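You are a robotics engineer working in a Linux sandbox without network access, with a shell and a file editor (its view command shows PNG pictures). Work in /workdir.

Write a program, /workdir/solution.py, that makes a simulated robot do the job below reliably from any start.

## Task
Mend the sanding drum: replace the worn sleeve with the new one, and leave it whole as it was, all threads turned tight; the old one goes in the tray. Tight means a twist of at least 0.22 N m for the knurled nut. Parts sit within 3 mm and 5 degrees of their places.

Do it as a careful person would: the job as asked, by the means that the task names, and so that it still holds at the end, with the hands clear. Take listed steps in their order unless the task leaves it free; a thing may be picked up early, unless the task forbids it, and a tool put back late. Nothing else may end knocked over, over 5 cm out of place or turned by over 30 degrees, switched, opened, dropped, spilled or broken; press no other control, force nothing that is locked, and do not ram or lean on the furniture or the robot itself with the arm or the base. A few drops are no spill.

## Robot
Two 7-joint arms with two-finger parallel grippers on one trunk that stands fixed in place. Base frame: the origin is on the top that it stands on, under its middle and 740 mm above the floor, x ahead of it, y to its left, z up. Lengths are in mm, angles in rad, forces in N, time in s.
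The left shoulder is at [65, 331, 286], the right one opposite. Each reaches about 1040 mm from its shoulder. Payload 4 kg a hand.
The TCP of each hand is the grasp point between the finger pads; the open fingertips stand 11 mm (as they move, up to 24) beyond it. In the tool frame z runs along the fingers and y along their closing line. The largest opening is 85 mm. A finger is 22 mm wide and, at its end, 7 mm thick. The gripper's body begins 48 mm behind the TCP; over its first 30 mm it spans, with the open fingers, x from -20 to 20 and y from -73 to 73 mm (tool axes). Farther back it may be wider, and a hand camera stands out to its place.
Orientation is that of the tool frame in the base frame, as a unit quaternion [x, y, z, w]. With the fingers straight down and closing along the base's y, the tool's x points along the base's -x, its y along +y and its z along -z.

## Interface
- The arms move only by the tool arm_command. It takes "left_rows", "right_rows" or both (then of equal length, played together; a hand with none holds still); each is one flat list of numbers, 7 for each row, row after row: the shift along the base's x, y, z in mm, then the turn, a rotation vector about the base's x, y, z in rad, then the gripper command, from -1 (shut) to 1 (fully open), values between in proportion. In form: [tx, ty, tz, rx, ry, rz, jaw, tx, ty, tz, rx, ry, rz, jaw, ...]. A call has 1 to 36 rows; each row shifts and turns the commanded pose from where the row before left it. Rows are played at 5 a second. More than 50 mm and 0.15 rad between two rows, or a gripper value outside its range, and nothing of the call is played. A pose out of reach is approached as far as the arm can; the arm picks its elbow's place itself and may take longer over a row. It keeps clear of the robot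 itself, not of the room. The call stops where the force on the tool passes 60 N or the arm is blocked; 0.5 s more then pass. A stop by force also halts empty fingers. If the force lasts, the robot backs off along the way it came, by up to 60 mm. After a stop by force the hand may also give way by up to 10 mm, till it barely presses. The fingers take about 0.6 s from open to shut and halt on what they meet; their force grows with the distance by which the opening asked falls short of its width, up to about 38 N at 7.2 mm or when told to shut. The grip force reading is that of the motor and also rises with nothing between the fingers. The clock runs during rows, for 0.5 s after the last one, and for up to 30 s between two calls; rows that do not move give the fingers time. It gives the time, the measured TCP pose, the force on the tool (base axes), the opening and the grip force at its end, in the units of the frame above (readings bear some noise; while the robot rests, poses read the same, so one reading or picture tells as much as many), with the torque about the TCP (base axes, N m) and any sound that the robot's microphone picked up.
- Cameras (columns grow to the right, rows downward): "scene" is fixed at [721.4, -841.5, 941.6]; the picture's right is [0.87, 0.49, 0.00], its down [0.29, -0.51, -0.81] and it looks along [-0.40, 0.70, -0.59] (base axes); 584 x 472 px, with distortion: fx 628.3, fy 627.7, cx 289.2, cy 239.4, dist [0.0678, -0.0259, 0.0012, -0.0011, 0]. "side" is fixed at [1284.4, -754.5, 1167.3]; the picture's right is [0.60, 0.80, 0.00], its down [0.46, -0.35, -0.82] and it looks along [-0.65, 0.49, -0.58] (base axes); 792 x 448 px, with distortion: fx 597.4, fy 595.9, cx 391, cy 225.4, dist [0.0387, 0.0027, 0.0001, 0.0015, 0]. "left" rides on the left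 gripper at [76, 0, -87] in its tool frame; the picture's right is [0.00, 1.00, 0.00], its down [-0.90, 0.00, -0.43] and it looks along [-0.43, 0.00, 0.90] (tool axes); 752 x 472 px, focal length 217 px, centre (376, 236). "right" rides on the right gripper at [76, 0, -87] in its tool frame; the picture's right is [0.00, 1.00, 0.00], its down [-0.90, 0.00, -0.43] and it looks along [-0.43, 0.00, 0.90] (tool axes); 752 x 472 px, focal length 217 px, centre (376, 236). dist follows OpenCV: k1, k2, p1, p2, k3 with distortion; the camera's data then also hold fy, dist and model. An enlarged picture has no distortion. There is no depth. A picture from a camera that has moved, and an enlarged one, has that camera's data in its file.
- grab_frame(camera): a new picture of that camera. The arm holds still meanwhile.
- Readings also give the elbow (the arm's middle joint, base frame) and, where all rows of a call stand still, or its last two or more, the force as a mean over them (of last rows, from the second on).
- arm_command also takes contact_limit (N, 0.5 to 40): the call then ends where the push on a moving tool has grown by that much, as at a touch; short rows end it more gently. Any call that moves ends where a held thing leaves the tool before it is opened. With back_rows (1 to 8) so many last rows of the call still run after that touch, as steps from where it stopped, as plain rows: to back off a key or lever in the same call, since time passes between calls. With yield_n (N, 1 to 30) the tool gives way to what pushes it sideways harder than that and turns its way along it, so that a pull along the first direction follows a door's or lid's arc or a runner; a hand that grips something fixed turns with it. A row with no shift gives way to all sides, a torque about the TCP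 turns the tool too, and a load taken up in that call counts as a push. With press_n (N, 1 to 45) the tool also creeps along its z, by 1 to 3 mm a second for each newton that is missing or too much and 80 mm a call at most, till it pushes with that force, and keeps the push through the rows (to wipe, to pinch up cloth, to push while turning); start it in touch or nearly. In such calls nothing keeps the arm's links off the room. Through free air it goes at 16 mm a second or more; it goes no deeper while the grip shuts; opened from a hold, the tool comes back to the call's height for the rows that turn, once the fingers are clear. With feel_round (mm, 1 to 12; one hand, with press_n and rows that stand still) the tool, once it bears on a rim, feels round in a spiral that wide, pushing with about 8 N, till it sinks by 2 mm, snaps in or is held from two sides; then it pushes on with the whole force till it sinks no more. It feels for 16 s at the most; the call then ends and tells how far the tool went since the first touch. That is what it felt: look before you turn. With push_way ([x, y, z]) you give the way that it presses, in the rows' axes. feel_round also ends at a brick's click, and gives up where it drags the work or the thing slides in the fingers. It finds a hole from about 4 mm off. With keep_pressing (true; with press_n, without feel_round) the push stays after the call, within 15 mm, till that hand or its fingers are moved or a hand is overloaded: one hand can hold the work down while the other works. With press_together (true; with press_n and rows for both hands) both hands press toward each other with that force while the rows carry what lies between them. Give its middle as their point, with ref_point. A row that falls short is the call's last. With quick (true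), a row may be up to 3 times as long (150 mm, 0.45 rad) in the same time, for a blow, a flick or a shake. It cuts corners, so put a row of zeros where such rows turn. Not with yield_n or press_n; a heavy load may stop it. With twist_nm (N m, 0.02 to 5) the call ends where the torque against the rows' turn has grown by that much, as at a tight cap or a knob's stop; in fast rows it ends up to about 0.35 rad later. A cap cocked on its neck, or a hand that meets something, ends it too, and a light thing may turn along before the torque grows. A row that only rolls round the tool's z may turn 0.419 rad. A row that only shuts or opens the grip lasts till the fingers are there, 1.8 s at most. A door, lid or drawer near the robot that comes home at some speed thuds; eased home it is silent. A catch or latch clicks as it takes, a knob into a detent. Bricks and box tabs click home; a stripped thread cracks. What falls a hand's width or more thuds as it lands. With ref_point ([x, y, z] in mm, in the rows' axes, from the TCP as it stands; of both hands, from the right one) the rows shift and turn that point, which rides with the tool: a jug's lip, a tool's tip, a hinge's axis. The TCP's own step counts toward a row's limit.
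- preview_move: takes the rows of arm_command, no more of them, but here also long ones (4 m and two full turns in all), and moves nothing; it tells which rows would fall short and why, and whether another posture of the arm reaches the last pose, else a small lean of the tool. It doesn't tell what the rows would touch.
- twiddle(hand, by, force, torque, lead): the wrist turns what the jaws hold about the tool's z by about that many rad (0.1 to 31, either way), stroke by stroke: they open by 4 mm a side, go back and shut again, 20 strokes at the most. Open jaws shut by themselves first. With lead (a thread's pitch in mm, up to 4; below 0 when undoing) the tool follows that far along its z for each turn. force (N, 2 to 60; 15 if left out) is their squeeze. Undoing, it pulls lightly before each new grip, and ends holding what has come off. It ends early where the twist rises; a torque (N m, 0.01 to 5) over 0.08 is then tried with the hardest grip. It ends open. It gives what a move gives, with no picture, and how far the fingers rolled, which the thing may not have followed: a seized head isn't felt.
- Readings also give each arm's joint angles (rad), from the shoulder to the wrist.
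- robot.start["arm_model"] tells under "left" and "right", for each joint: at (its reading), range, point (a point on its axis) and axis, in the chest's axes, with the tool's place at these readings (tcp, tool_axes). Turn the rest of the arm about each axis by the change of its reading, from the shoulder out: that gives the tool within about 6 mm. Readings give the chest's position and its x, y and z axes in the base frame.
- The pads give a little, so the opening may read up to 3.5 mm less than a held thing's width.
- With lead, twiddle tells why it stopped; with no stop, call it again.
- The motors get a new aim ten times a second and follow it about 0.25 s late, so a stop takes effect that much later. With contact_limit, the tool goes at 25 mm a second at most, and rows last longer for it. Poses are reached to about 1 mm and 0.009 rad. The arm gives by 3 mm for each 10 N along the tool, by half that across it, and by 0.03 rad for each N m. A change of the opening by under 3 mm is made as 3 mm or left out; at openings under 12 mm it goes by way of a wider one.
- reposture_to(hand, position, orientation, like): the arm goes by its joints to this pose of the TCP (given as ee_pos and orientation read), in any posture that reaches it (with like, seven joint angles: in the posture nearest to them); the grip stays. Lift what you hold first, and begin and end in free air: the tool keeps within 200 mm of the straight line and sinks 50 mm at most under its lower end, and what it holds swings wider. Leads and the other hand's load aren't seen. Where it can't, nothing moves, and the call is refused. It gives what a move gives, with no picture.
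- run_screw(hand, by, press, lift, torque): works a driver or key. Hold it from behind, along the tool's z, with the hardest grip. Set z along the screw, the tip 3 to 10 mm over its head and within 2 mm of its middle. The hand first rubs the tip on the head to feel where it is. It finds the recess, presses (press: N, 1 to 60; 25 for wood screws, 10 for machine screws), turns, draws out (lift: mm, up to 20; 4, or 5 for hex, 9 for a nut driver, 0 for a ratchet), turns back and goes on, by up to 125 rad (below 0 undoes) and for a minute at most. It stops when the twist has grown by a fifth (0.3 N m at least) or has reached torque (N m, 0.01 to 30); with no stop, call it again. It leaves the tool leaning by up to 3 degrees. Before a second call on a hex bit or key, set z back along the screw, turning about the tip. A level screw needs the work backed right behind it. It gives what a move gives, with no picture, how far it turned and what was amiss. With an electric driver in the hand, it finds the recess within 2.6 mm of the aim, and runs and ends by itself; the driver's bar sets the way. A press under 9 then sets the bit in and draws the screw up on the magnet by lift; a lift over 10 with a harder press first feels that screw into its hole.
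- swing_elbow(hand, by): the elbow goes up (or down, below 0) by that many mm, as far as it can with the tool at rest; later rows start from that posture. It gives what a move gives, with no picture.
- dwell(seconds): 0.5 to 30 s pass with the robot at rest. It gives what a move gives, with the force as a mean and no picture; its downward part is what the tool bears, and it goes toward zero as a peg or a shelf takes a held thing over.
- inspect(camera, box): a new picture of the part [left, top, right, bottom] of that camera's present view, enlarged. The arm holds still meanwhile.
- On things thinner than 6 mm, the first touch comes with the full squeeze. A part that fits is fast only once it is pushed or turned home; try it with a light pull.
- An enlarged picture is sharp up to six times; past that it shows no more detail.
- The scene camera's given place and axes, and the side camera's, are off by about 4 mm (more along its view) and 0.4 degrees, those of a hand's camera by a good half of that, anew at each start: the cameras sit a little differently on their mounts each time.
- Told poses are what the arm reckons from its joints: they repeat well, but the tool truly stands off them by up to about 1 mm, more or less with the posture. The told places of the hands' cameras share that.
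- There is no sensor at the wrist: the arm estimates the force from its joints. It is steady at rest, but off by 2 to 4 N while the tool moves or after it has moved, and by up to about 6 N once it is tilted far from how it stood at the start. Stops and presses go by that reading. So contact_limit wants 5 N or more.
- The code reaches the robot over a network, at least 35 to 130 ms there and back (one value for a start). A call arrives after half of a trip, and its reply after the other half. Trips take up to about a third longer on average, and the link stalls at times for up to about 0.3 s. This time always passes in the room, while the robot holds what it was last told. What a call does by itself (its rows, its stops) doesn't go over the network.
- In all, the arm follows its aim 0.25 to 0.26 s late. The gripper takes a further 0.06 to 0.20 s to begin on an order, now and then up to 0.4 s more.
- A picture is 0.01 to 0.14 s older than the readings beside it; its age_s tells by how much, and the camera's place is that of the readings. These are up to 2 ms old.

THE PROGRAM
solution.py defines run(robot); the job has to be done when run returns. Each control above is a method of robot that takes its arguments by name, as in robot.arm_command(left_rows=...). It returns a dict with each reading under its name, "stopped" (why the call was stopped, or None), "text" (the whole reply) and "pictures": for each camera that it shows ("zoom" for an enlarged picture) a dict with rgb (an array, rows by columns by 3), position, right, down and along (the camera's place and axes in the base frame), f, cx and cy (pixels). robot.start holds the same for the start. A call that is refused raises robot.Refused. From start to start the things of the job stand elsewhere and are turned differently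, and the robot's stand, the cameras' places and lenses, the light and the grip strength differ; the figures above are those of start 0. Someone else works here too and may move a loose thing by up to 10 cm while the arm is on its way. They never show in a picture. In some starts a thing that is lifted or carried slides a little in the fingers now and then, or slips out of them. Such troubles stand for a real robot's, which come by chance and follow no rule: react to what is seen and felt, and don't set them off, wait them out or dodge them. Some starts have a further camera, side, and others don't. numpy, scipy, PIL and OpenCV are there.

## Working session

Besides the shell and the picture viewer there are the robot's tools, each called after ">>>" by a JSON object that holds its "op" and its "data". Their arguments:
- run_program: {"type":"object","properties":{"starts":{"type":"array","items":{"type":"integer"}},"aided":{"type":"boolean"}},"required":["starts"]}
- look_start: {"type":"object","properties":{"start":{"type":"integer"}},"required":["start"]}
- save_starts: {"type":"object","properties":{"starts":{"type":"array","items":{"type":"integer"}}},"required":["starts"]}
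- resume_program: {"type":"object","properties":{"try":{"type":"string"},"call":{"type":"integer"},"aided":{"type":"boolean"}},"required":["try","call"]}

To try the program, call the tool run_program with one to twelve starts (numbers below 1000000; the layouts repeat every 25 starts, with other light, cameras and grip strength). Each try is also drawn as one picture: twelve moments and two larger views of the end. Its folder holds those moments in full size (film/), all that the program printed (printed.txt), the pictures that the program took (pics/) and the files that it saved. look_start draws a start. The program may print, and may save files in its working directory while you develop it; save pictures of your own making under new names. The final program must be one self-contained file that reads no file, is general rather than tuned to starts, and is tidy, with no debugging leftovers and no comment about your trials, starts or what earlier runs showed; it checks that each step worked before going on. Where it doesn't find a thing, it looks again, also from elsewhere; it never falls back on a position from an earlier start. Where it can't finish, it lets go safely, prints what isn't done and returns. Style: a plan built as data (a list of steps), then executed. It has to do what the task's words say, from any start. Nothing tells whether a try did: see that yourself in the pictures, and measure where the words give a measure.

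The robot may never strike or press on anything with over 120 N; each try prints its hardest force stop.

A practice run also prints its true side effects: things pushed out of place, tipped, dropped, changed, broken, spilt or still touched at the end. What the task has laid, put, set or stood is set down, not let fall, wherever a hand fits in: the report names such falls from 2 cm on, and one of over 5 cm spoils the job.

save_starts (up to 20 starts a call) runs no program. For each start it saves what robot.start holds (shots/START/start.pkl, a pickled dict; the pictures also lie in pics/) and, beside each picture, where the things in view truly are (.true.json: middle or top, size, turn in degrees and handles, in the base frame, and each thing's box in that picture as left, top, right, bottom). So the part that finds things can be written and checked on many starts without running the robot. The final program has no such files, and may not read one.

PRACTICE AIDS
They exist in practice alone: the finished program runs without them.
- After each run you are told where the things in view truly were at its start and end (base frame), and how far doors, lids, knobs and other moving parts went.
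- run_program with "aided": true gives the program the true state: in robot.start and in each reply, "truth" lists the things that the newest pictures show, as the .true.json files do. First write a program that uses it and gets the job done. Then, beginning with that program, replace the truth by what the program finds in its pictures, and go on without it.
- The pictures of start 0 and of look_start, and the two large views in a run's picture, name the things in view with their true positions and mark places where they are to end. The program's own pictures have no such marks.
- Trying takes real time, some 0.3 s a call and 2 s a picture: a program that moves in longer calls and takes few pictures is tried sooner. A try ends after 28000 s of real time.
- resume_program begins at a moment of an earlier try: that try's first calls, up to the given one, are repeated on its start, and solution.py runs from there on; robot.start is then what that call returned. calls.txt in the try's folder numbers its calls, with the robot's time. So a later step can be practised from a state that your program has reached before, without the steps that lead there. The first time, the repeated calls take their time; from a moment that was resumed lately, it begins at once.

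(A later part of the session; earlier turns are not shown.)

View /workdir/runs/018_start0/film.png

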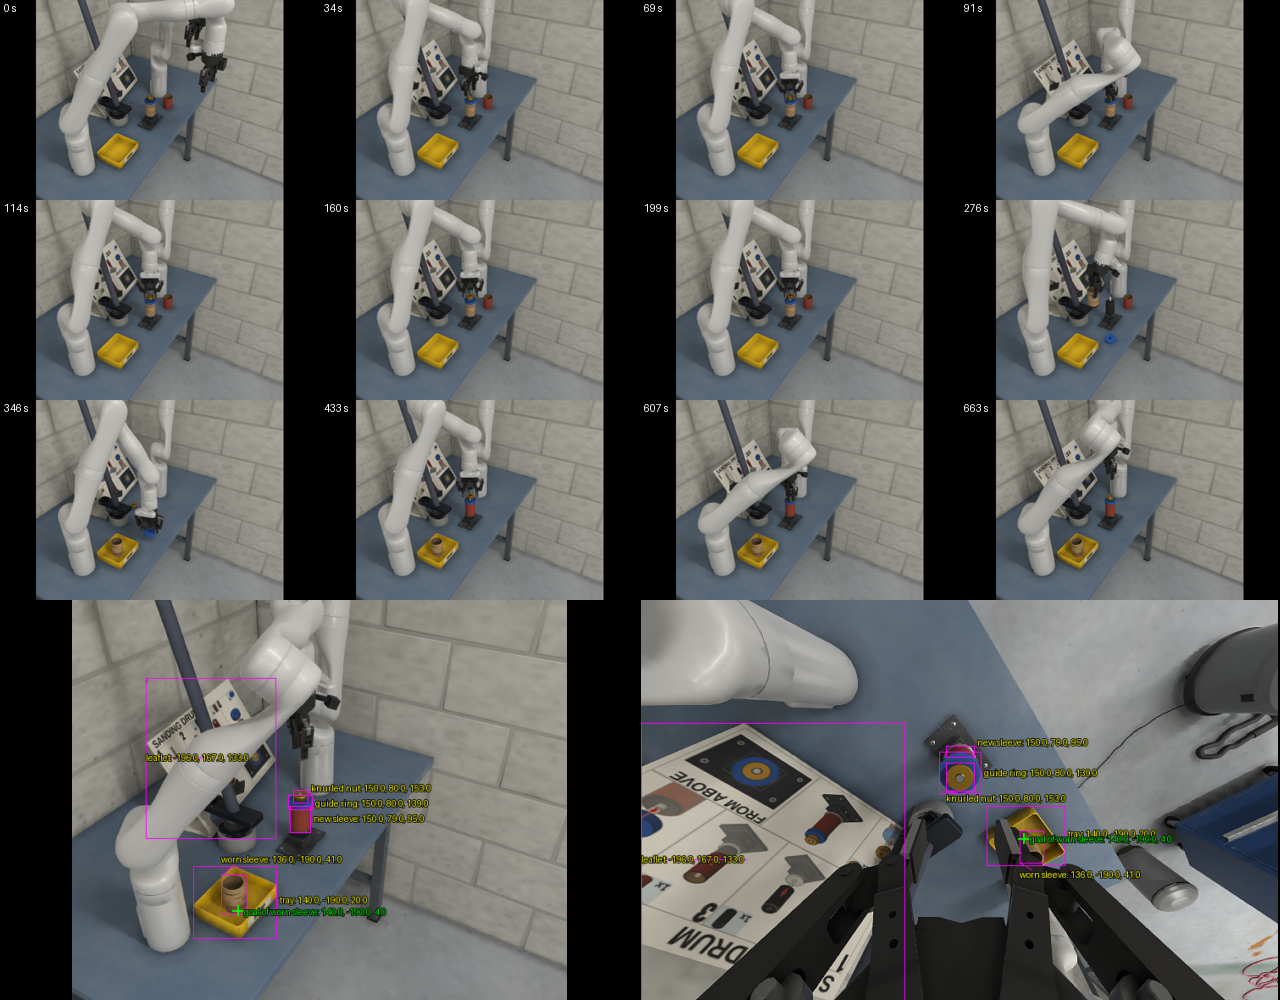

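```bash
cd /workdir; wc -l src/*; cut -c1-230 runs/018_start0/log.txt | sed -n '1,62p'; echo ...; grep -n '##' runs/018_start0/log.txt
```

```text
   84 src/a_head.py
  245 src/b_see.py
  178 src/c_move.py
   89 src/d_room.py
  464 src/e_job.py
   77 src/z_dev.py
 1137 total
   1 t=3.9 repostu l p=[105.4 121.3 960.8] yaw=109 tilt=82.3 w=85.2 g=0.1 F=[0.7, -1.6, 5.7] Tz=-0.07 j3=-0.0  
   2 t=4.8 arm_com r p=[459.4   8.3 399.3] yaw=-180 tilt=0.2 w=85.2 g=0.1 F=[0.1, -1.3, 0.3] Tz=-0.06 j3=-0.0  
   3 t=15.9 repostu r p=[169.7 -59.7 360. ] yaw=0 tilt=0.2 w=85.2 g=0.1 F=[-1.5, -0.2, 1.1] Tz=-0.27 j3=-0.1  
  > travel
   4 t=16.8 repostu r p=[169.8 -59.6 360. ] yaw=0 tilt=0.2 w=85.2 g=0.0 F=[-1.7, -0.3, 0.9] Tz=-0.29 j3=-0.1  
   5 grab_frame right [('new sleeve', [172.0, 237.0, 37.0], 0), ('guide ring', [150.0, 80.0, 139.0], 0), ('knurled nut', [150.0, 80.0, 153.0], 0), ('worn sleeve', [150.0, 80.0, 95.0], 0), ('tray_top', [140.0, -190.0, 4.0], None), 
  > travel
   6 t=18.3 repostu r p=[179.5  25.8 359.9] yaw=0 tilt=0.3 w=85.2 g=0.1 F=[-0.2, -1.0, -0.1] Tz=-0.07 j3=-0.1  
   7 t=19.8 repostu r p=[190.3 110.1 359.7] yaw=0 tilt=0.4 w=85.2 g=0.2 F=[-0.3, -1.0, -0.6] Tz=0.07 j3=-0.0  
   8 grab_frame right 
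  > travel
   9 t=22.4 repostu r p=[230.1 230.2 360.1] yaw=0 tilt=0.4 w=85.2 g=0.1 F=[0.6, -1.1, 0.5] Tz=-0.16 j3=-0.0  
  10 grab_frame right 
        spot blue in 3: [150.46  80.65 139.  ] [0. 0. 1.] score=0.78
        spot red in 3: [170.34 236.    37.  ] [0. 0. 1.] score=0.88
        spot yellow in 3: [ 135.89 -189.15   20.  ] [0.01 1.   0.  ] score=0.93
## Done: find the drum, the new sleeve and the tray.
  11 t=24.1 arm_com r p=[230.2 230.  359.8] yaw=0 tilt=0.2 w=60.0 g=0.0 F=[0.0, -0.5, 0.7] Tz=-0.16 j3=-0.0  
  > travel
  12 t=26.3 repostu r p=[190.6 155.4 359.6] yaw=29 tilt=0.1 w=60.0 g=0.1 F=[1.2, -0.5, 0.5] Tz=0.0 j3=-0.0  
  13 t=28.4 repostu r p=[150.7  81.  360.2] yaw=57 tilt=0.3 w=60.4 g=0.1 F=[-1.3, 0.0, 0.9] Tz=-0.07 j3=-0.0  
  14 t=30.2 arm_com r p=[150.8  79.9 203.7] yaw=57 tilt=0.1 w=60.4 g=0.0 F=[-1.6, -0.9, -0.3] Tz=-0.12 j3=-0.1  
  15 inspect right [('leaflet', [-196.0, 167.0, 133.0], 0)]
        fit ring: [149.12  78.98 135.38] d=[-1.34 -1.67 -3.62] tilt=[-0. -0.] share=0.85
  > travel
  16 t=34.0 repostu r p=[150.9  80.3 205. ] yaw=0 tilt=0.1 w=60.0 g=0.1 F=[-0.3, -0.1, -0.4] Tz=-0.12 j3=0.0  
  17 inspect right 
        fit ring: [147.63  80.07 135.37] d=[-2.84 -0.58 -3.63] tilt=[-0.  0.] share=0.84
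  > travel
  18 t=37.9 repostu r p=[150.4  80.1 204.9] yaw=-57 tilt=0.2 w=60.4 g=0.1 F=[-0.6, 0.2, 1.0] Tz=-0.15 j3=0.0  
  19 inspect right 
        fit ring: [147.82  81.63 135.4 ] d=[-2.64  0.98 -3.6 ] tilt=[-0.  0.] share=0.85
## Done: measure the drum.
  20 t=39.3 arm_com r p=[150.4  80.1 205. ] yaw=-57 tilt=0.2 w=50.0 g=0.1 F=[-0.5, 0.2, 0.8] Tz=-0.16 j3=0.0  
  > travel
  21 t=40.1 arm_com r p=[150.6  80.1 210.1] yaw=-57 tilt=0.2 w=50.4 g=0.2 F=[0.7, -1.7, 0.4] Tz=-0.24 j3=0.0  
  22 t=41.0 repostu r p=[149.5  80.6 209.7] yaw=-57 tilt=0.2 w=50.4 g=0.0 F=[0.7, -1.6, -0.8] Tz=-0.15 j3=0.0  
  23 t=43.2 arm_com r p=[149.2  80.1 171.1] yaw=-57 tilt=0.1 w=50.0 g=0.0 F=[0.2, -0.7, 1.5] Tz=-0.04 j3=0.0 {'contact_limit': 9} 
  24 t=44.5 arm_com r p=[149.3  80.6 171.4] yaw=-57 tilt=0.1 w=36.0 g=38.0 F=[0.0, -0.2, 1.5] Tz=-0.06 j3=0.0  
  25 t=46.4 arm_com r p=[149.6  79.6 171.9] yaw=57 tilt=0.3 w=36.0 g=37.4 F=[-4.0, -3.0, -1.6] Tz=0.07 j3=-1.5  
  26 t=47.9 arm_com r p=[149.8  79.7 172. ] yaw=57 tilt=0.2 w=50.0 g=0.0 F=[-1.6, -1.5, -1.8] Tz=0.0 j3=-1.5  
  27 t=49.9 arm_com r p=[149.1  81.2 171.9] yaw=-57 tilt=0.3 w=50.0 g=0.1 F=[-0.9, -0.3, 0.4] Tz=-0.17 j3=0.0  
  28 t=51.1 arm_com r p=[149.2  80.9 171.8] yaw=-57 tilt=0.1 w=35.6 g=38.2 F=[-0.7, -0.4, 0.7] Tz=-0.18 j3=-0.0  
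  29 t=53.1 arm_com r p=[149.   79.1 172.6] yaw=57 tilt=0.4 w=34.8 g=38.1 F=[-2.0, -5.5, 0.8] Tz=-0.2 j3=-1.5  
  30 t=54.5 arm_com r p=[149.1  79.2 172.7] yaw=57 tilt=0.4 w=50.0 g=0.2 F=[-0.4, -0.2, -1.1] Tz=-0.15 j3=-1.5  
  31 t=56.6 arm_com r p=[149.1  80.4 171.8] yaw=-57 tilt=0.7 w=50.0 g=0.0 F=[-0.5, -1.5, -0.4] Tz=-0.07 j3=-0.0  
  32 t=57.5 arm_com r p=[149.3  80.5 172. ] yaw=-57 tilt=0.1 w=50.0 g=0.0 F=[-0.4, 0.3, -0.6] Tz=-0.04 j3=-0.0  
  33 t=59.2 arm_com r p=[149.5  80.6 171.7] yaw=-57 tilt=0.2 w=35.2 g=37.7 F=[0.1, 0.1, 0.6] Tz=-0.07 j3=-0.0  
  34 t=61.2 arm_com r p=[149.6  79.8 172. ] yaw=58 tilt=0.5 w=35.2 g=36.6 F=[-6.1, -6.6, -0.7] Tz=-0.05 j3=-1.5  
  35 t=63.3 arm_com r p=[149.7  79.8 172. ] yaw=58 tilt=0.5 w=50.0 g=0.0 F=[-0.6, -0.3, -0.4] Tz=0.02 j3=-1.5  
  36 t=65.3 arm_com r p=[149.3  81.6 172.6] yaw=-57 tilt=0.7 w=50.0 g=0.2 F=[-2.0, 0.5, 0.2] Tz=-0.07 j3=-0.0  
  37 t=66.1 arm_com r p=[149.4  80.7 172.2] yaw=-57 tilt=0.2 w=50.0 g=0.0 F=[-0.7, 0.1, -0.5] Tz=-0.05 j3=-0.0  
  38 t=67.0 arm_com r p=[149.2  80.6 172. ] yaw=-57 tilt=0.5 w=50.0 g=0.1 F=[-0.4, -0.6, 0.4] Tz=-0.07 j3=-0.0  
  39 t=67.8 arm_com r p=[149.3  80.4 173.1] yaw=-57 tilt=0.2 w=50.0 g=0.0 F=[0.4, -0.2, 0.3] Tz=-0.11 j3=-0.0  
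  40 t=69.0 arm_com r p=[149.3  80.5 173. ] yaw=-57 tilt=0.3 w=35.6 g=37.7 F=[0.4, -0.1, 1.9] Tz=-0.09 j3=-0.0  
  41 t=71.0 arm_com r p=[149.7  79.8 173.9] yaw=57 tilt=0.3 w=35.6 g=37.9 F=[-2.2, -3.4, 0.0] Tz=-0.21 j3=-1.5  
  42 t=72.2 arm_com r p=[149.6  79.9 172.8] yaw=57 tilt=0.3 w=49.6 g=0.1 F=[0.1, 0.0, -0.4] Tz=-0.15 j3=-1.5  
  43 t=74.2 arm_com r p=[149.3  80.6 173.1] yaw=-57 tilt=0.5 w=49.6 g=0.0 F=[-1.3, 0.4, -0.1] Tz=-0.26 j3=-0.0  
  44 t=75.1 arm_com r p=[149.3  80.6 173.2] yaw=-57 tilt=0.1 w=49.6 g=0.1 F=[-1.5, 0.4, -1.4] Tz=-0.24 j3=-0.0  
  45 t=76.6 arm_com r p=[149.6  80.7 173.1] yaw=-57 tilt=0.1 w=36.0 g=37.2 F=[-1.1, 0.6, -1.2] Tz=-0.27 j3=-0.0  
  46 t=78.6 arm_com r p=[149.5  79.8 173.4] yaw=57 tilt=0.3 w=36.0 g=37.4 F=[-3.6, -1.7, -0.1] Tz=-0.15 j3=-1.5  
  47 t=79.6 arm_com r p=[149.9  80.1 173.3] yaw=57 tilt=0.4 w=50.0 g=0.1 F=[-1.3, -0.3, 1.6] Tz=-0.16 j3=-1.5  
...
17:## Done: find the drum, the new sleeve and the tray.
33:## Done: measure the drum.
160:## Done: undo the nut.
176:## Done: set the nut aside.
212:## Done: set the ring aside.
252:## Done: put the worn sleeve in the tray.
298:## Done: fit the new sleeve.
335:## Done: put the ring back.
378:## Done: put the nut back.
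496:## Done: tighten the nut.
498:## Done: clear the hand away.
499:## drum [149.29  80.75   0.  ] yaw 0.0 cam [ 1.59 -0.76 -3.62] calls 383 clock 662.9 real 947
```

```bash
cd /workdir; cut -c1-215 runs/018_start0/log.txt | sed -n '145,300p' | sed 's/arm_com/ac/; s/repostu/rp/; s/contact_limit/cl/; s/the force on the tool changed by as much as was asked/TOUCH/; s/  */ /g'
```

```text
 130 t=192.2 ac r p=[149. 79.2 180.6] yaw=58 tilt=0.5 w=36.0 g=37.9 F=[-1.4, -5.9, 3.7] Tz=-0.25 j3=-1.5 
 131 t=193.9 ac r p=[148.9 79.2 180.6] yaw=58 tilt=0.6 w=50.0 g=0.0 F=[-2.0, -0.1, -0.2] Tz=-0.22 j3=-1.5 
 132 t=195.9 ac r p=[148.8 81. 179.7] yaw=-57 tilt=0.8 w=50.0 g=0.1 F=[-1.2, -0.7, 0.3] Tz=-0.22 j3=-0.0 
 133 t=196.7 ac r p=[149.4 80.3 180.2] yaw=-57 tilt=0.2 w=50.0 g=0.0 F=[-0.3, -0.3, -1.6] Tz=-0.25 j3=-0.0 
 134 t=197.6 ac r p=[149.8 80.9 180.2] yaw=-57 tilt=0.2 w=50.0 g=0.0 F=[-0.1, -0.2, -0.8] Tz=-0.26 j3=-0.0 
 135 t=199.1 ac r p=[149.4 80.8 180.5] yaw=-57 tilt=0.3 w=36.0 g=37.8 F=[-0.7, -0.1, -0.8] Tz=-0.27 j3=-0.0 
 136 t=201.2 ac r p=[149.4 79.6 181. ] yaw=57 tilt=0.3 w=36.0 g=38.1 F=[-5.6, -5.2, 0.3] Tz=-0.31 j3=-1.5 
 137 t=202.5 ac r p=[149.4 79.7 181. ] yaw=57 tilt=0.3 w=36.0 g=37.5 F=[-6.1, -4.6, -0.4] Tz=-0.3 j3=-1.5 {'cl': 7} ["stopped in row 3 (right hand): the force on the tool changed by as much as was a
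 138 t=204.4 ac r p=[149.7 79.8 181.1] yaw=58 tilt=0.3 w=50.0 g=0.1 F=[-2.0, 0.1, 0.1] Tz=-0.33 j3=-1.5 
 139 t=206.4 ac r p=[149.3 81.3 181. ] yaw=-57 tilt=0.7 w=50.0 g=0.0 F=[-1.8, -0.7, 0.7] Tz=-0.1 j3=-0.0 
 140 t=207.3 ac r p=[149.6 80.2 181.5] yaw=-57 tilt=0.3 w=50.0 g=0.1 F=[-1.0, 0.1, 0.0] Tz=-0.21 j3=-0.0 
 141 t=209.0 ac r p=[149.6 80.3 181.5] yaw=-57 tilt=0.3 w=35.6 g=37.6 F=[-1.0, -0.1, 0.2] Tz=-0.19 j3=-0.0 
 142 t=211.0 ac r p=[149.9 80.4 182.6] yaw=57 tilt=0.3 w=34.8 g=35.8 F=[-1.2, -1.9, 3.5] Tz=-0.29 j3=-1.5 
 143 t=212.4 ac r p=[150.3 80.3 188.3] yaw=57 tilt=0.5 w=34.8 g=35.3 F=[-1.2, -0.9, -1.3] Tz=-0.33 j3=-1.5 {'cl': 7} 
 144 t=213.8 ac r p=[149.6 79.9 233.2] yaw=57 tilt=0.5 w=34.8 g=35.3 F=[-0.2, 0.8, -1.2] Tz=-0.23 j3=-1.6 
## Done: undo the nut.
 > free_place nut
 < free_place [ 0. 140. 8.5] cpu 0.0
 > travel
 145 t=218.7 rp r p=[ 74.8 109.7 233. ] yaw=51 tilt=0.3 w=34.8 g=35.5 F=[-1.2, -0.8, -1.3] Tz=-0.03 j3=-0.0 
 146 t=220.3 rp r p=[ -0.4 139.9 233.3] yaw=45 tilt=0.3 w=34.8 g=35.3 F=[-2.0, -0.3, -0.4] Tz=-0.18 j3=-0.0 
 147 t=222.2 ac r p=[ 0.6 140.1 70.1] yaw=45 tilt=0.4 w=34.8 g=35.4 F=[-2.2, 1.0, -0.5] Tz=-0.03 j3=-0.0 
 > measure_hold
 148 inspect right [('knurled nut', [1.0, 140.0, 52.0], 0)]
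 fit nut: [ -0.75 139.7 50.64] d=[-1.32 -0.27 -1.96] tilt=[1.68 1.58] share=0.96
 fit nut's bore: [ -0.56 139.92 51.26] d=[0.19 0.21 0.62] tilt=[1.27 1.31] share=1.00
 < measure_hold (array([-0.84, -0.76, 18.84]), array([1.48, 0.2 ])) cpu 0.0
 149 t=223.2 ac r p=[ 0.4 139.5 70.8] yaw=45 tilt=1.6 w=34.8 g=35.7 F=[-1.5, 0.1, -1.5] Tz=0.0 j3=-0.0 
 150 t=226.5 ac r p=[ 0.7 139.6 27. ] yaw=45 tilt=1.5 w=34.8 g=35.1 F=[-0.8, -0.5, 3.1] Tz=-0.09 j3=-0.0 {'cl': 7.0} ["stopped in row 13 (right hand): the force on the tool changed by as much as wa
 151 t=227.7 ac r p=[ 0.7 139.5 26.9] yaw=45 tilt=1.5 w=50.4 g=0.1 F=[-1.1, -0.6, 2.6] Tz=-0.09 j3=-0.0 
 152 t=228.9 ac r p=[ 1.3 139.5 72.5] yaw=45 tilt=1.5 w=50.4 g=0.2 F=[0.4, -1.0, -1.3] Tz=-0.11 j3=-0.0 
## Done: set the nut aside.
 > free_place ring
 < free_place [220. -40. 6.] cpu 0.0
 153 grab_frame right [('knurled nut', [2.0, 140.0, 9.0], 0)]
 spot yellow in 1: [ 123.44 -196.36 20. ] [-0.01 1. 0. ] score=0.62
 spot red in 1: None None score=0.00
 > plan_grip ring
 < plan_grip (np.float64(0.32104891309989125), np.float64(0.0), np.float64(45.00000000000001)) cpu 0.0
 154 t=230.3 ac r p=[ 1.3 139.5 72.1] yaw=45 tilt=1.5 w=74.4 g=0.1 F=[0.1, -1.2, -1.5] Tz=-0.13 j3=-0.0 
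 > travel
 155 t=231.7 ac r p=[ 0.7 139.9 205. ] yaw=45 tilt=1.6 w=74.4 g=0.1 F=[-0.5, -1.4, 0.4] Tz=-0.12 j3=-0.0 
 156 t=233.1 rp r p=[ 76. 110. 205.2] yaw=45 tilt=0.8 w=74.4 g=0.1 F=[-1.4, 0.0, 1.7] Tz=-0.17 j3=-0.0 
 157 t=234.5 rp r p=[149.5 80.7 204.7] yaw=45 tilt=0.1 w=74.4 g=0.1 F=[-1.7, 0.0, 1.5] Tz=-0.05 j3=-0.0 
 158 inspect right 
 fit ring: [148.92 80.72 138.92] d=[-0.37 -0.02 -0.08] tilt=[-0. -0.] share=1.00
 159 t=237.3 ac r p=[148.8 81. 155.7] yaw=45 tilt=0.1 w=74.4 g=0.0 F=[-0.5, 1.1, -0.3] Tz=0.03 j3=-0.0 {'cl': 9} 
 160 t=239.0 ac r p=[149.2 80.5 155.9] yaw=45 tilt=0.2 w=56.0 g=37.3 F=[0.5, 1.5, 1.4] Tz=0.05 j3=-0.0 
 > measure_hold
 161 inspect right 
 fit ring: [148.85 80.94 139.06] d=[-0.37 0.4 0.16] tilt=[-0.57 -0.33] share=0.91
 < measure_hold (array([ 0.02, -0.54, 16.84]), array([-0.48, -0.23])) cpu 0.0
 162 t=240.6 ac r p=[149.4 80.2 202.3] yaw=45 tilt=0.2 w=56.0 g=38.2 F=[-0.2, 0.6, -0.6] Tz=-0.12 j3=-0.0 
 > free_place ring
 < free_place [220. -40. 6.] cpu 0.0
 > travel
 163 t=241.5 ac r p=[149. 80.7 231.9] yaw=45 tilt=0.2 w=56.0 g=38.2 F=[-1.1, -0.2, -0.2] Tz=-0.08 j3=-0.0 
 164 t=244.7 rp r p=[221. -40.3 232.2] yaw=75 tilt=0.5 w=56.0 g=37.9 F=[-1.0, 0.9, -1.1] Tz=-0.11 j3=-0.1 
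 165 t=246.5 ac r p=[220. -39.6 68.1] yaw=75 tilt=0.5 w=56.0 g=37.1 F=[-0.2, -0.4, 3.2] Tz=-0.03 j3=-0.0 
 > measure_hold
 166 inspect right [('guide ring', [220.0, -40.0, 51.0], 0)]
 fit ring: [219.18 -39.55 51.04] d=[-0.2 -0.03 -0.22] tilt=[0.42 0.27] share=0.94
 < measure_hold (array([-0.06, -0.72, 17.06]), array([0. , 0.05])) cpu 0.0
 167 t=247.5 ac r p=[220. -41.1 67.7] yaw=75 tilt=0.2 w=56.0 g=37.8 F=[-0.6, -0.9, 0.0] Tz=-0.05 j3=-0.0 
 168 t=250.8 ac r p=[221.1 -40.7 23.2] yaw=75 tilt=0.0 w=56.0 g=37.8 F=[-0.7, -1.6, 2.5] Tz=-0.01 j3=-0.0 {'cl': 7.0} ["stopped in row 13 (right hand): the force on the tool changed by as much as wa
 169 t=251.8 ac r p=[221.1 -40.6 23.2] yaw=75 tilt=0.0 w=74.0 g=0.0 F=[-0.7, -1.3, 2.1] Tz=-0.01 j3=-0.0 
 170 t=253.1 ac r p=[220.8 -41.4 68.5] yaw=75 tilt=0.0 w=74.0 g=0.1 F=[-0.1, -0.6, -1.5] Tz=-0.07 j3=-0.0 
## Done: set the ring aside.
 171 grab_frame right [('guide ring', [221.0, -41.0, 6.0], 0)]
 spot yellow in 1: None None score=0.00
 spot red in 1: None None score=0.00
 spot brass in 1: None None score=0.00
 > plan_grip worn sleeve
 < plan_grip (np.float64(3.427411963216677), np.float64(-19.646597171486896), np.float64(75.0)) cpu 0.1
 > travel
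 172 t=254.8 ac r p=[220.4 -40.7 204.3] yaw=75 tilt=0.1 w=74.0 g=0.0 F=[-1.8, -0.3, 0.9] Tz=0.04 j3=-0.1 
 173 t=257.2 rp r p=[148.6 80.6 204.7] yaw=75 tilt=20.0 w=74.0 g=0.0 F=[-2.2, -0.8, 1.1] Tz=0.01 j3=-0.0 
 174 inspect right [('rubber core', [150.0, 80.0, 96.0], 0)]
 fit worn sleeve: [149.64 80.85 95.02] d=[0.35 0.11 0.02] tilt=[-0. 0.] share=0.93
 175 t=258.2 ac r p=[150.3 81.4 205.2] yaw=75 tilt=20.0 w=74.0 g=0.1 F=[-2.3, -0.3, -0.3] Tz=0.1 j3=-0.0 
 176 t=259.1 ac r p=[149.4 80.7 204.1] yaw=75 tilt=20.3 w=74.0 g=0.0 F=[-0.9, 0.5, -0.5] Tz=0.05 j3=-0.0 
 177 t=259.9 ac r p=[149.9 81.2 205.8] yaw=75 tilt=19.9 w=74.0 g=0.1 F=[-2.2, 1.1, -0.5] Tz=0.08 j3=-0.0 
 178 t=260.7 ac r p=[149.2 80.7 204.3] yaw=75 tilt=19.9 w=74.0 g=0.0 F=[-0.7, 0.0, 0.2] Tz=0.0 j3=-0.0 
 179 t=264.8 ac r p=[149.7 80.3 123.7] yaw=75 tilt=20.0 w=74.0 g=0.1 F=[-0.8, -0.9, -0.2] Tz=0.04 j3=-0.0 {'cl': 9} 
 180 t=265.6 ac r p=[149.2 80.9 123.7] yaw=75 tilt=20.5 w=74.0 g=0.0 F=[-1.2, -0.6, -0.3] Tz=-0.01 j3=-0.0 
 181 t=266.4 ac r p=[150. 81.6 125.1] yaw=75 tilt=19.6 w=74.0 g=0.0 F=[-1.0, 0.5, -0.5] Tz=0.08 j3=-0.0 
 182 t=267.3 ac r p=[149.8 80.2 123.9] yaw=75 tilt=20.0 w=74.0 g=0.0 F=[-0.7, 0.8, 1.6] Tz=0.01 j3=-0.0 
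 183 t=268.1 ac r p=[148.8 81.2 123.4] yaw=75 tilt=20.2 w=74.0 g=0.0 F=[-1.8, 1.1, 0.9] Tz=0.05 j3=-0.0 
 184 t=269.8 ac r p=[149.3 81. 123.9] yaw=75 tilt=20.2 w=50.0 g=21.2 F=[-0.5, 0.5, 0.7] Tz=-0.02 j3=-0.0 
 > measure_hold
 185 inspect right [('worn sleeve', [149.0, 80.0, 95.0], 0)]
 fit worn sleeve: [148.03 78.33 94.36] d=[-1.24 -2.6 -0.54] tilt=[0.18 0.91] share=0.60
 < measure_hold (array([ 7.48, -0.54, 28.72]), array([-18.93, -0.08])) cpu 0.0
 186 t=272.8 ac r p=[149.1 81. 245. ] yaw=75 tilt=20.1 w=50.0 g=21.0 F=[-0.8, -1.3, -2.0] Tz=-0.17 j3=-0.0 
 > travel
 187 t=273.7 ac r p=[149. 81.3 275. ] yaw=75 tilt=20.1 w=50.0 g=20.9 F=[0.0, 0.0, -0.7] Tz=-0.18 j3=-0.0 
 188 t=275.8 rp r p=[143.5 -53.8 275.2] yaw=52 tilt=19.6 w=50.0 g=21.4 F=[-1.2, -0.3, 0.3] Tz=0.03 j3=0.0 
 189 t=277.4 rp r p=[ 138. -188.7 275.3] yaw=30 tilt=19.2 w=50.0 g=20.9 F=[0.1, 1.6, 1.0] Tz=-0.22 j3=0.0 
 190 t=279.1 ac r p=[ 138.7 -187.9 130.6] yaw=30 tilt=19.3 w=50.0 g=20.8 F=[-2.4, -0.3, 1.0] Tz=-0.06 j3=-0.0 
 > measure_hold
 191 inspect right [('worn sleeve', [138.0, -188.0, 102.0], 1)]
 fit worn sleeve: [ 138.45 -187.98 101.24] d=[2.14 0.65 0.22] tilt=[ 2.35 -0.1 ] share=0.80
 < measure_hold (array([ 9.46, -0.03, 27.8 ]), array([-17.05, 1.21])) cpu 0.0
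 192 t=280.1 ac r p=[ 134.4 -188.7 130.6] yaw=30 tilt=17.6 w=50.0 g=21.2 F=[0.1, 0.7, 0.2] Tz=-0.06 j3=-0.0 
 193 t=284.2 ac r p=[ 135.1 -189.6 70.7] yaw=30 tilt=17.6 w=50.0 g=21.0 F=[-1.7, -0.2, 1.2] Tz=-0.14 j3=-0.0 {'cl': 7.0} ["stopped in row 17 (right hand): the force on the tool changed by as much a
 194 t=285.4 ac r p=[ 135.2 -189.7 70.7] yaw=30 tilt=17.6 w=74.4 g=0.0 F=[-1.8, -0.5, 1.4] Tz=-0.16 j3=-0.0 
 195 t=286.6 ac r p=[ 135. -189.1 116.2] yaw=30 tilt=17.4 w=74.4 g=0.1 F=[-3.4, -0.9, -0.5] Tz=-0.18 j3=-0.0 
## Done: put the worn sleeve in the tray.
 196 grab_frame right [('worn sleeve', [136.0, -190.0, 41.0], 0)]
 spot red in 1: None None score=0.00
 spot brass in 1: None None score=0.00
 spot blue in 1: None None score=0.00
 > plan_grip new sleeve
 < plan_grip (np.float64(1.4009577241807467), np.float64(0.0), np.float64(0.0)) cpu 0.0
 > travel
 197 t=288.1 ac r p=[ 134.5 -189.5 235.6] yaw=30 tilt=17.3 w=74.4 g=0.1 F=[-0.2, 0.1, -0.4] Tz=-0.17 j3=-0.0 
 198 t=290.1 rp r p=[147. -47.4 235.8] yaw=20 tilt=11.7 w=74.4 g=0.2 F=[-0.1, -0.9, 0.8] Tz=-0.16 j3=-0.0 
 199 t=291.9 rp r p=[158.2 94.1 235.7] yaw=10 tilt=6.0 w=74.4 g=0.0 F=[-1.8, -0.5, -1.1] Tz=-0.07 j3=-0.0 
 200 t=294.1 rp r p=[170.1 236.6 236.5] yaw=0 tilt=0.2 w=74.4 g=0.0 F=[-1.0, -0.7, -0.6] Tz=-0.26 j3=0.0 
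 201 t=295.7 ac r p=[170.6 235.1 110.1] yaw=0 tilt=0.2 w=74.4 g=0.0 F=[-0.9, -1.3, 1.1] Tz=-0.06 j3=0.0 
 202 inspect right 
 fit new sleeve: [171.08 238.22 36.93] d=[ 0.74 2.22 -0.07] tilt=[0. 0.] share=1.00
 203 t=296.8 ac r p=[170.7 238.4 109.9] yaw=-0 tilt=0.4 w=74.0 g=0.1 F=[-1.8, -0.3, -0.4] Tz=-0.05 j3=0.0 
 204 t=297.6 ac r p=[170.6 238.5 110.8] yaw=0 tilt=0.1 w=74.4 g=0.1 F=[-0.2, -0.8, 1.0] Tz=-0.14 j3=0.0 
 205 t=300.1 ac r p=[171.3 237.9 65.4] yaw=-0 tilt=0.2 w=74.0 g=0.1 F=[0.3, -0.2, 1.5] Tz=-0.17 j3=0.0 {'cl': 9} 
 206 t=300.9 ac r p=[171.1 238.1 66.1] yaw=0 tilt=0.1 w=74.4 g=0.0 F=[0.4, 0.3, 1.5] Tz=-0.19 j3=0.0 
 207 t=302.1 ac r p=[171.3 238.5 66.6] yaw=0 tilt=0.5 w=50.4 g=21.5 F=[-0.9, -0.3, -0.6] Tz=-0.13 j3=-0.0 
 > measure_hold
 208 inspect right [('new sleeve', [172.0, 239.0, 37.0], 0)]
 fit new sleeve: [169.23 239.44 35.47] d=[-1.89 1.11 -2.14] tilt=[-1.43 -0.04] share=0.86
 < measure_hold (array([-1.88, -1.13, 31.14]), array([-1.77, 0.38])) cpu 0.0
 209 t=303.7 ac r p=[170.9 238.6 111.7] yaw=0 tilt=0.4 w=50.4 g=21.3 F=[-1.9, -0.8, -1.2] Tz=-0.07 j3=0.0 
 > travel
 210 t=305.4 ac r p=[170.9 238. 276.6] yaw=0 tilt=0.5 w=50.4 g=21.6 F=[-0.3, 0.2, -0.9] Tz=-0.1 j3=0.0 
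 211 t=307.1 rp r p=[161.9 159.2 277.3] yaw=0 tilt=1.0 w=50.4 g=20.9 F=[-0.5, 0.3, -0.5] Tz=-0.25 j3=-0.0 
 212 t=308.6 rp r p=[152.1 79.2 277.3] yaw=0 tilt=2.0 w=50.4 g=20.9 F=[-0.9, 1.3, 0.6] Tz=-0.06 j3=-0.0 
 213 t=309.7 ac r p=[151.6 80.6 246.5] yaw=0 tilt=1.4 w=50.4 g=21.0 F=[-0.5, -0.6, 1.3] Tz=-0.28 j3=-0.0 
 > measure_hold
 214 inspect right [('new sleeve', [152.0, 80.0, 217.0], 1)]
 fit new sleeve: [148.91 81.08 215.54] d=[-0.07 -0.46 0.13] tilt=[-0.92 0.32] share=0.85
 < measure_hold (array([-1.95, -0.67, 31.01]), array([-2.3 , 0.02])) cpu 0.0
 215 t=310.7 ac r p=[152.7 79.7 246.6] yaw=0 tilt=2.5 w=50.4 g=21.7 F=[-1.7, 0.0, 0.3] Tz=-0.31 j3=-0.0 
 216 t=311.7 ac r p=[152.9 79.9 203.5] yaw=0 tilt=2.5 w=50.4 g=21.3 F=[-1.0, 0.4, 0.4] Tz=-0.05 j3=-0.0 
 217 t=312.5 ac r p=[152.1 80.9 204.6] yaw=-0 tilt=2.1 w=50.4 g=21.8 F=[-0.9, -0.1, -0.5] Tz=-0.04 j3=-0.0 
 218 t=313.4 ac r p=[152.8 80.1 203.6] yaw=0 tilt=2.3 w=50.4 g=21.5 F=[-1.1, -1.1, 0.0] Tz=-0.09 j3=-0.0 
 219 t=314.2 ac r p=[152.8 80. 204.4] yaw=0 tilt=2.5 w=50.4 g=21.4 F=[-1.5, -1.2, -0.5] Tz=-0.1 j3=-0.0 
 220 t=315.9 ac r p=[152.6 79.5 196.9] yaw=0 tilt=2.5 w=50.4 g=21.4 F=[0.1, -0.2, -0.8] Tz=-0.04 j3=-0.0 {'cl': 7.0} ["stopped in row 5 (right hand): the force on the tool changed by as much as was 
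 221 t=328.6 ac r p=[150.4 79.8 123.8] yaw=0 tilt=2.9 w=50.4 g=21.1 F=[-0.1, -0.5, 2.3] Tz=0.02 j3=-0.0 {'press_n': 10, 'feel_round': 3, 'push_way': [0, 0, -1]} ['the right tool went since the first touch: [-2
 222 t=329.4 ac r p=[150.3 79.8 123.8] yaw=0 tilt=2.9 w=50.4 g=20.7 F=[-0.4, -1.8, 6.4] Tz=0.02 j3=-0.0 {'cl': 7.0} 
 223 t=331.1 ac r p=[150.3 79.8 123.7] yaw=0 tilt=2.9 w=74.4 g=0.1 F=[0.0, -0.3, 1.6] Tz=0.01 j3=-0.0 
 224 t=332.8 ac r p=[150.4 79.9 204.2] yaw=0 tilt=2.8 w=74.4 g=0.0 F=[-0.6, -1.4, -2.3] Tz=-0.2 j3=-0.0 
 225 inspect right [('new sleeve', [150.0, 79.0, 95.0], 0)]
 fit new sleeve: [149.34 80.05 94.65] d=[ 0.05 -0.7 -0.35] tilt=[-0. 0.] share=0.95
## Done: fit the new sleeve.
 226 grab_frame right 
 spot brass in 1: [ 5.13 140.25 8.5 ] [0. 0. 1.] score=0.83
```

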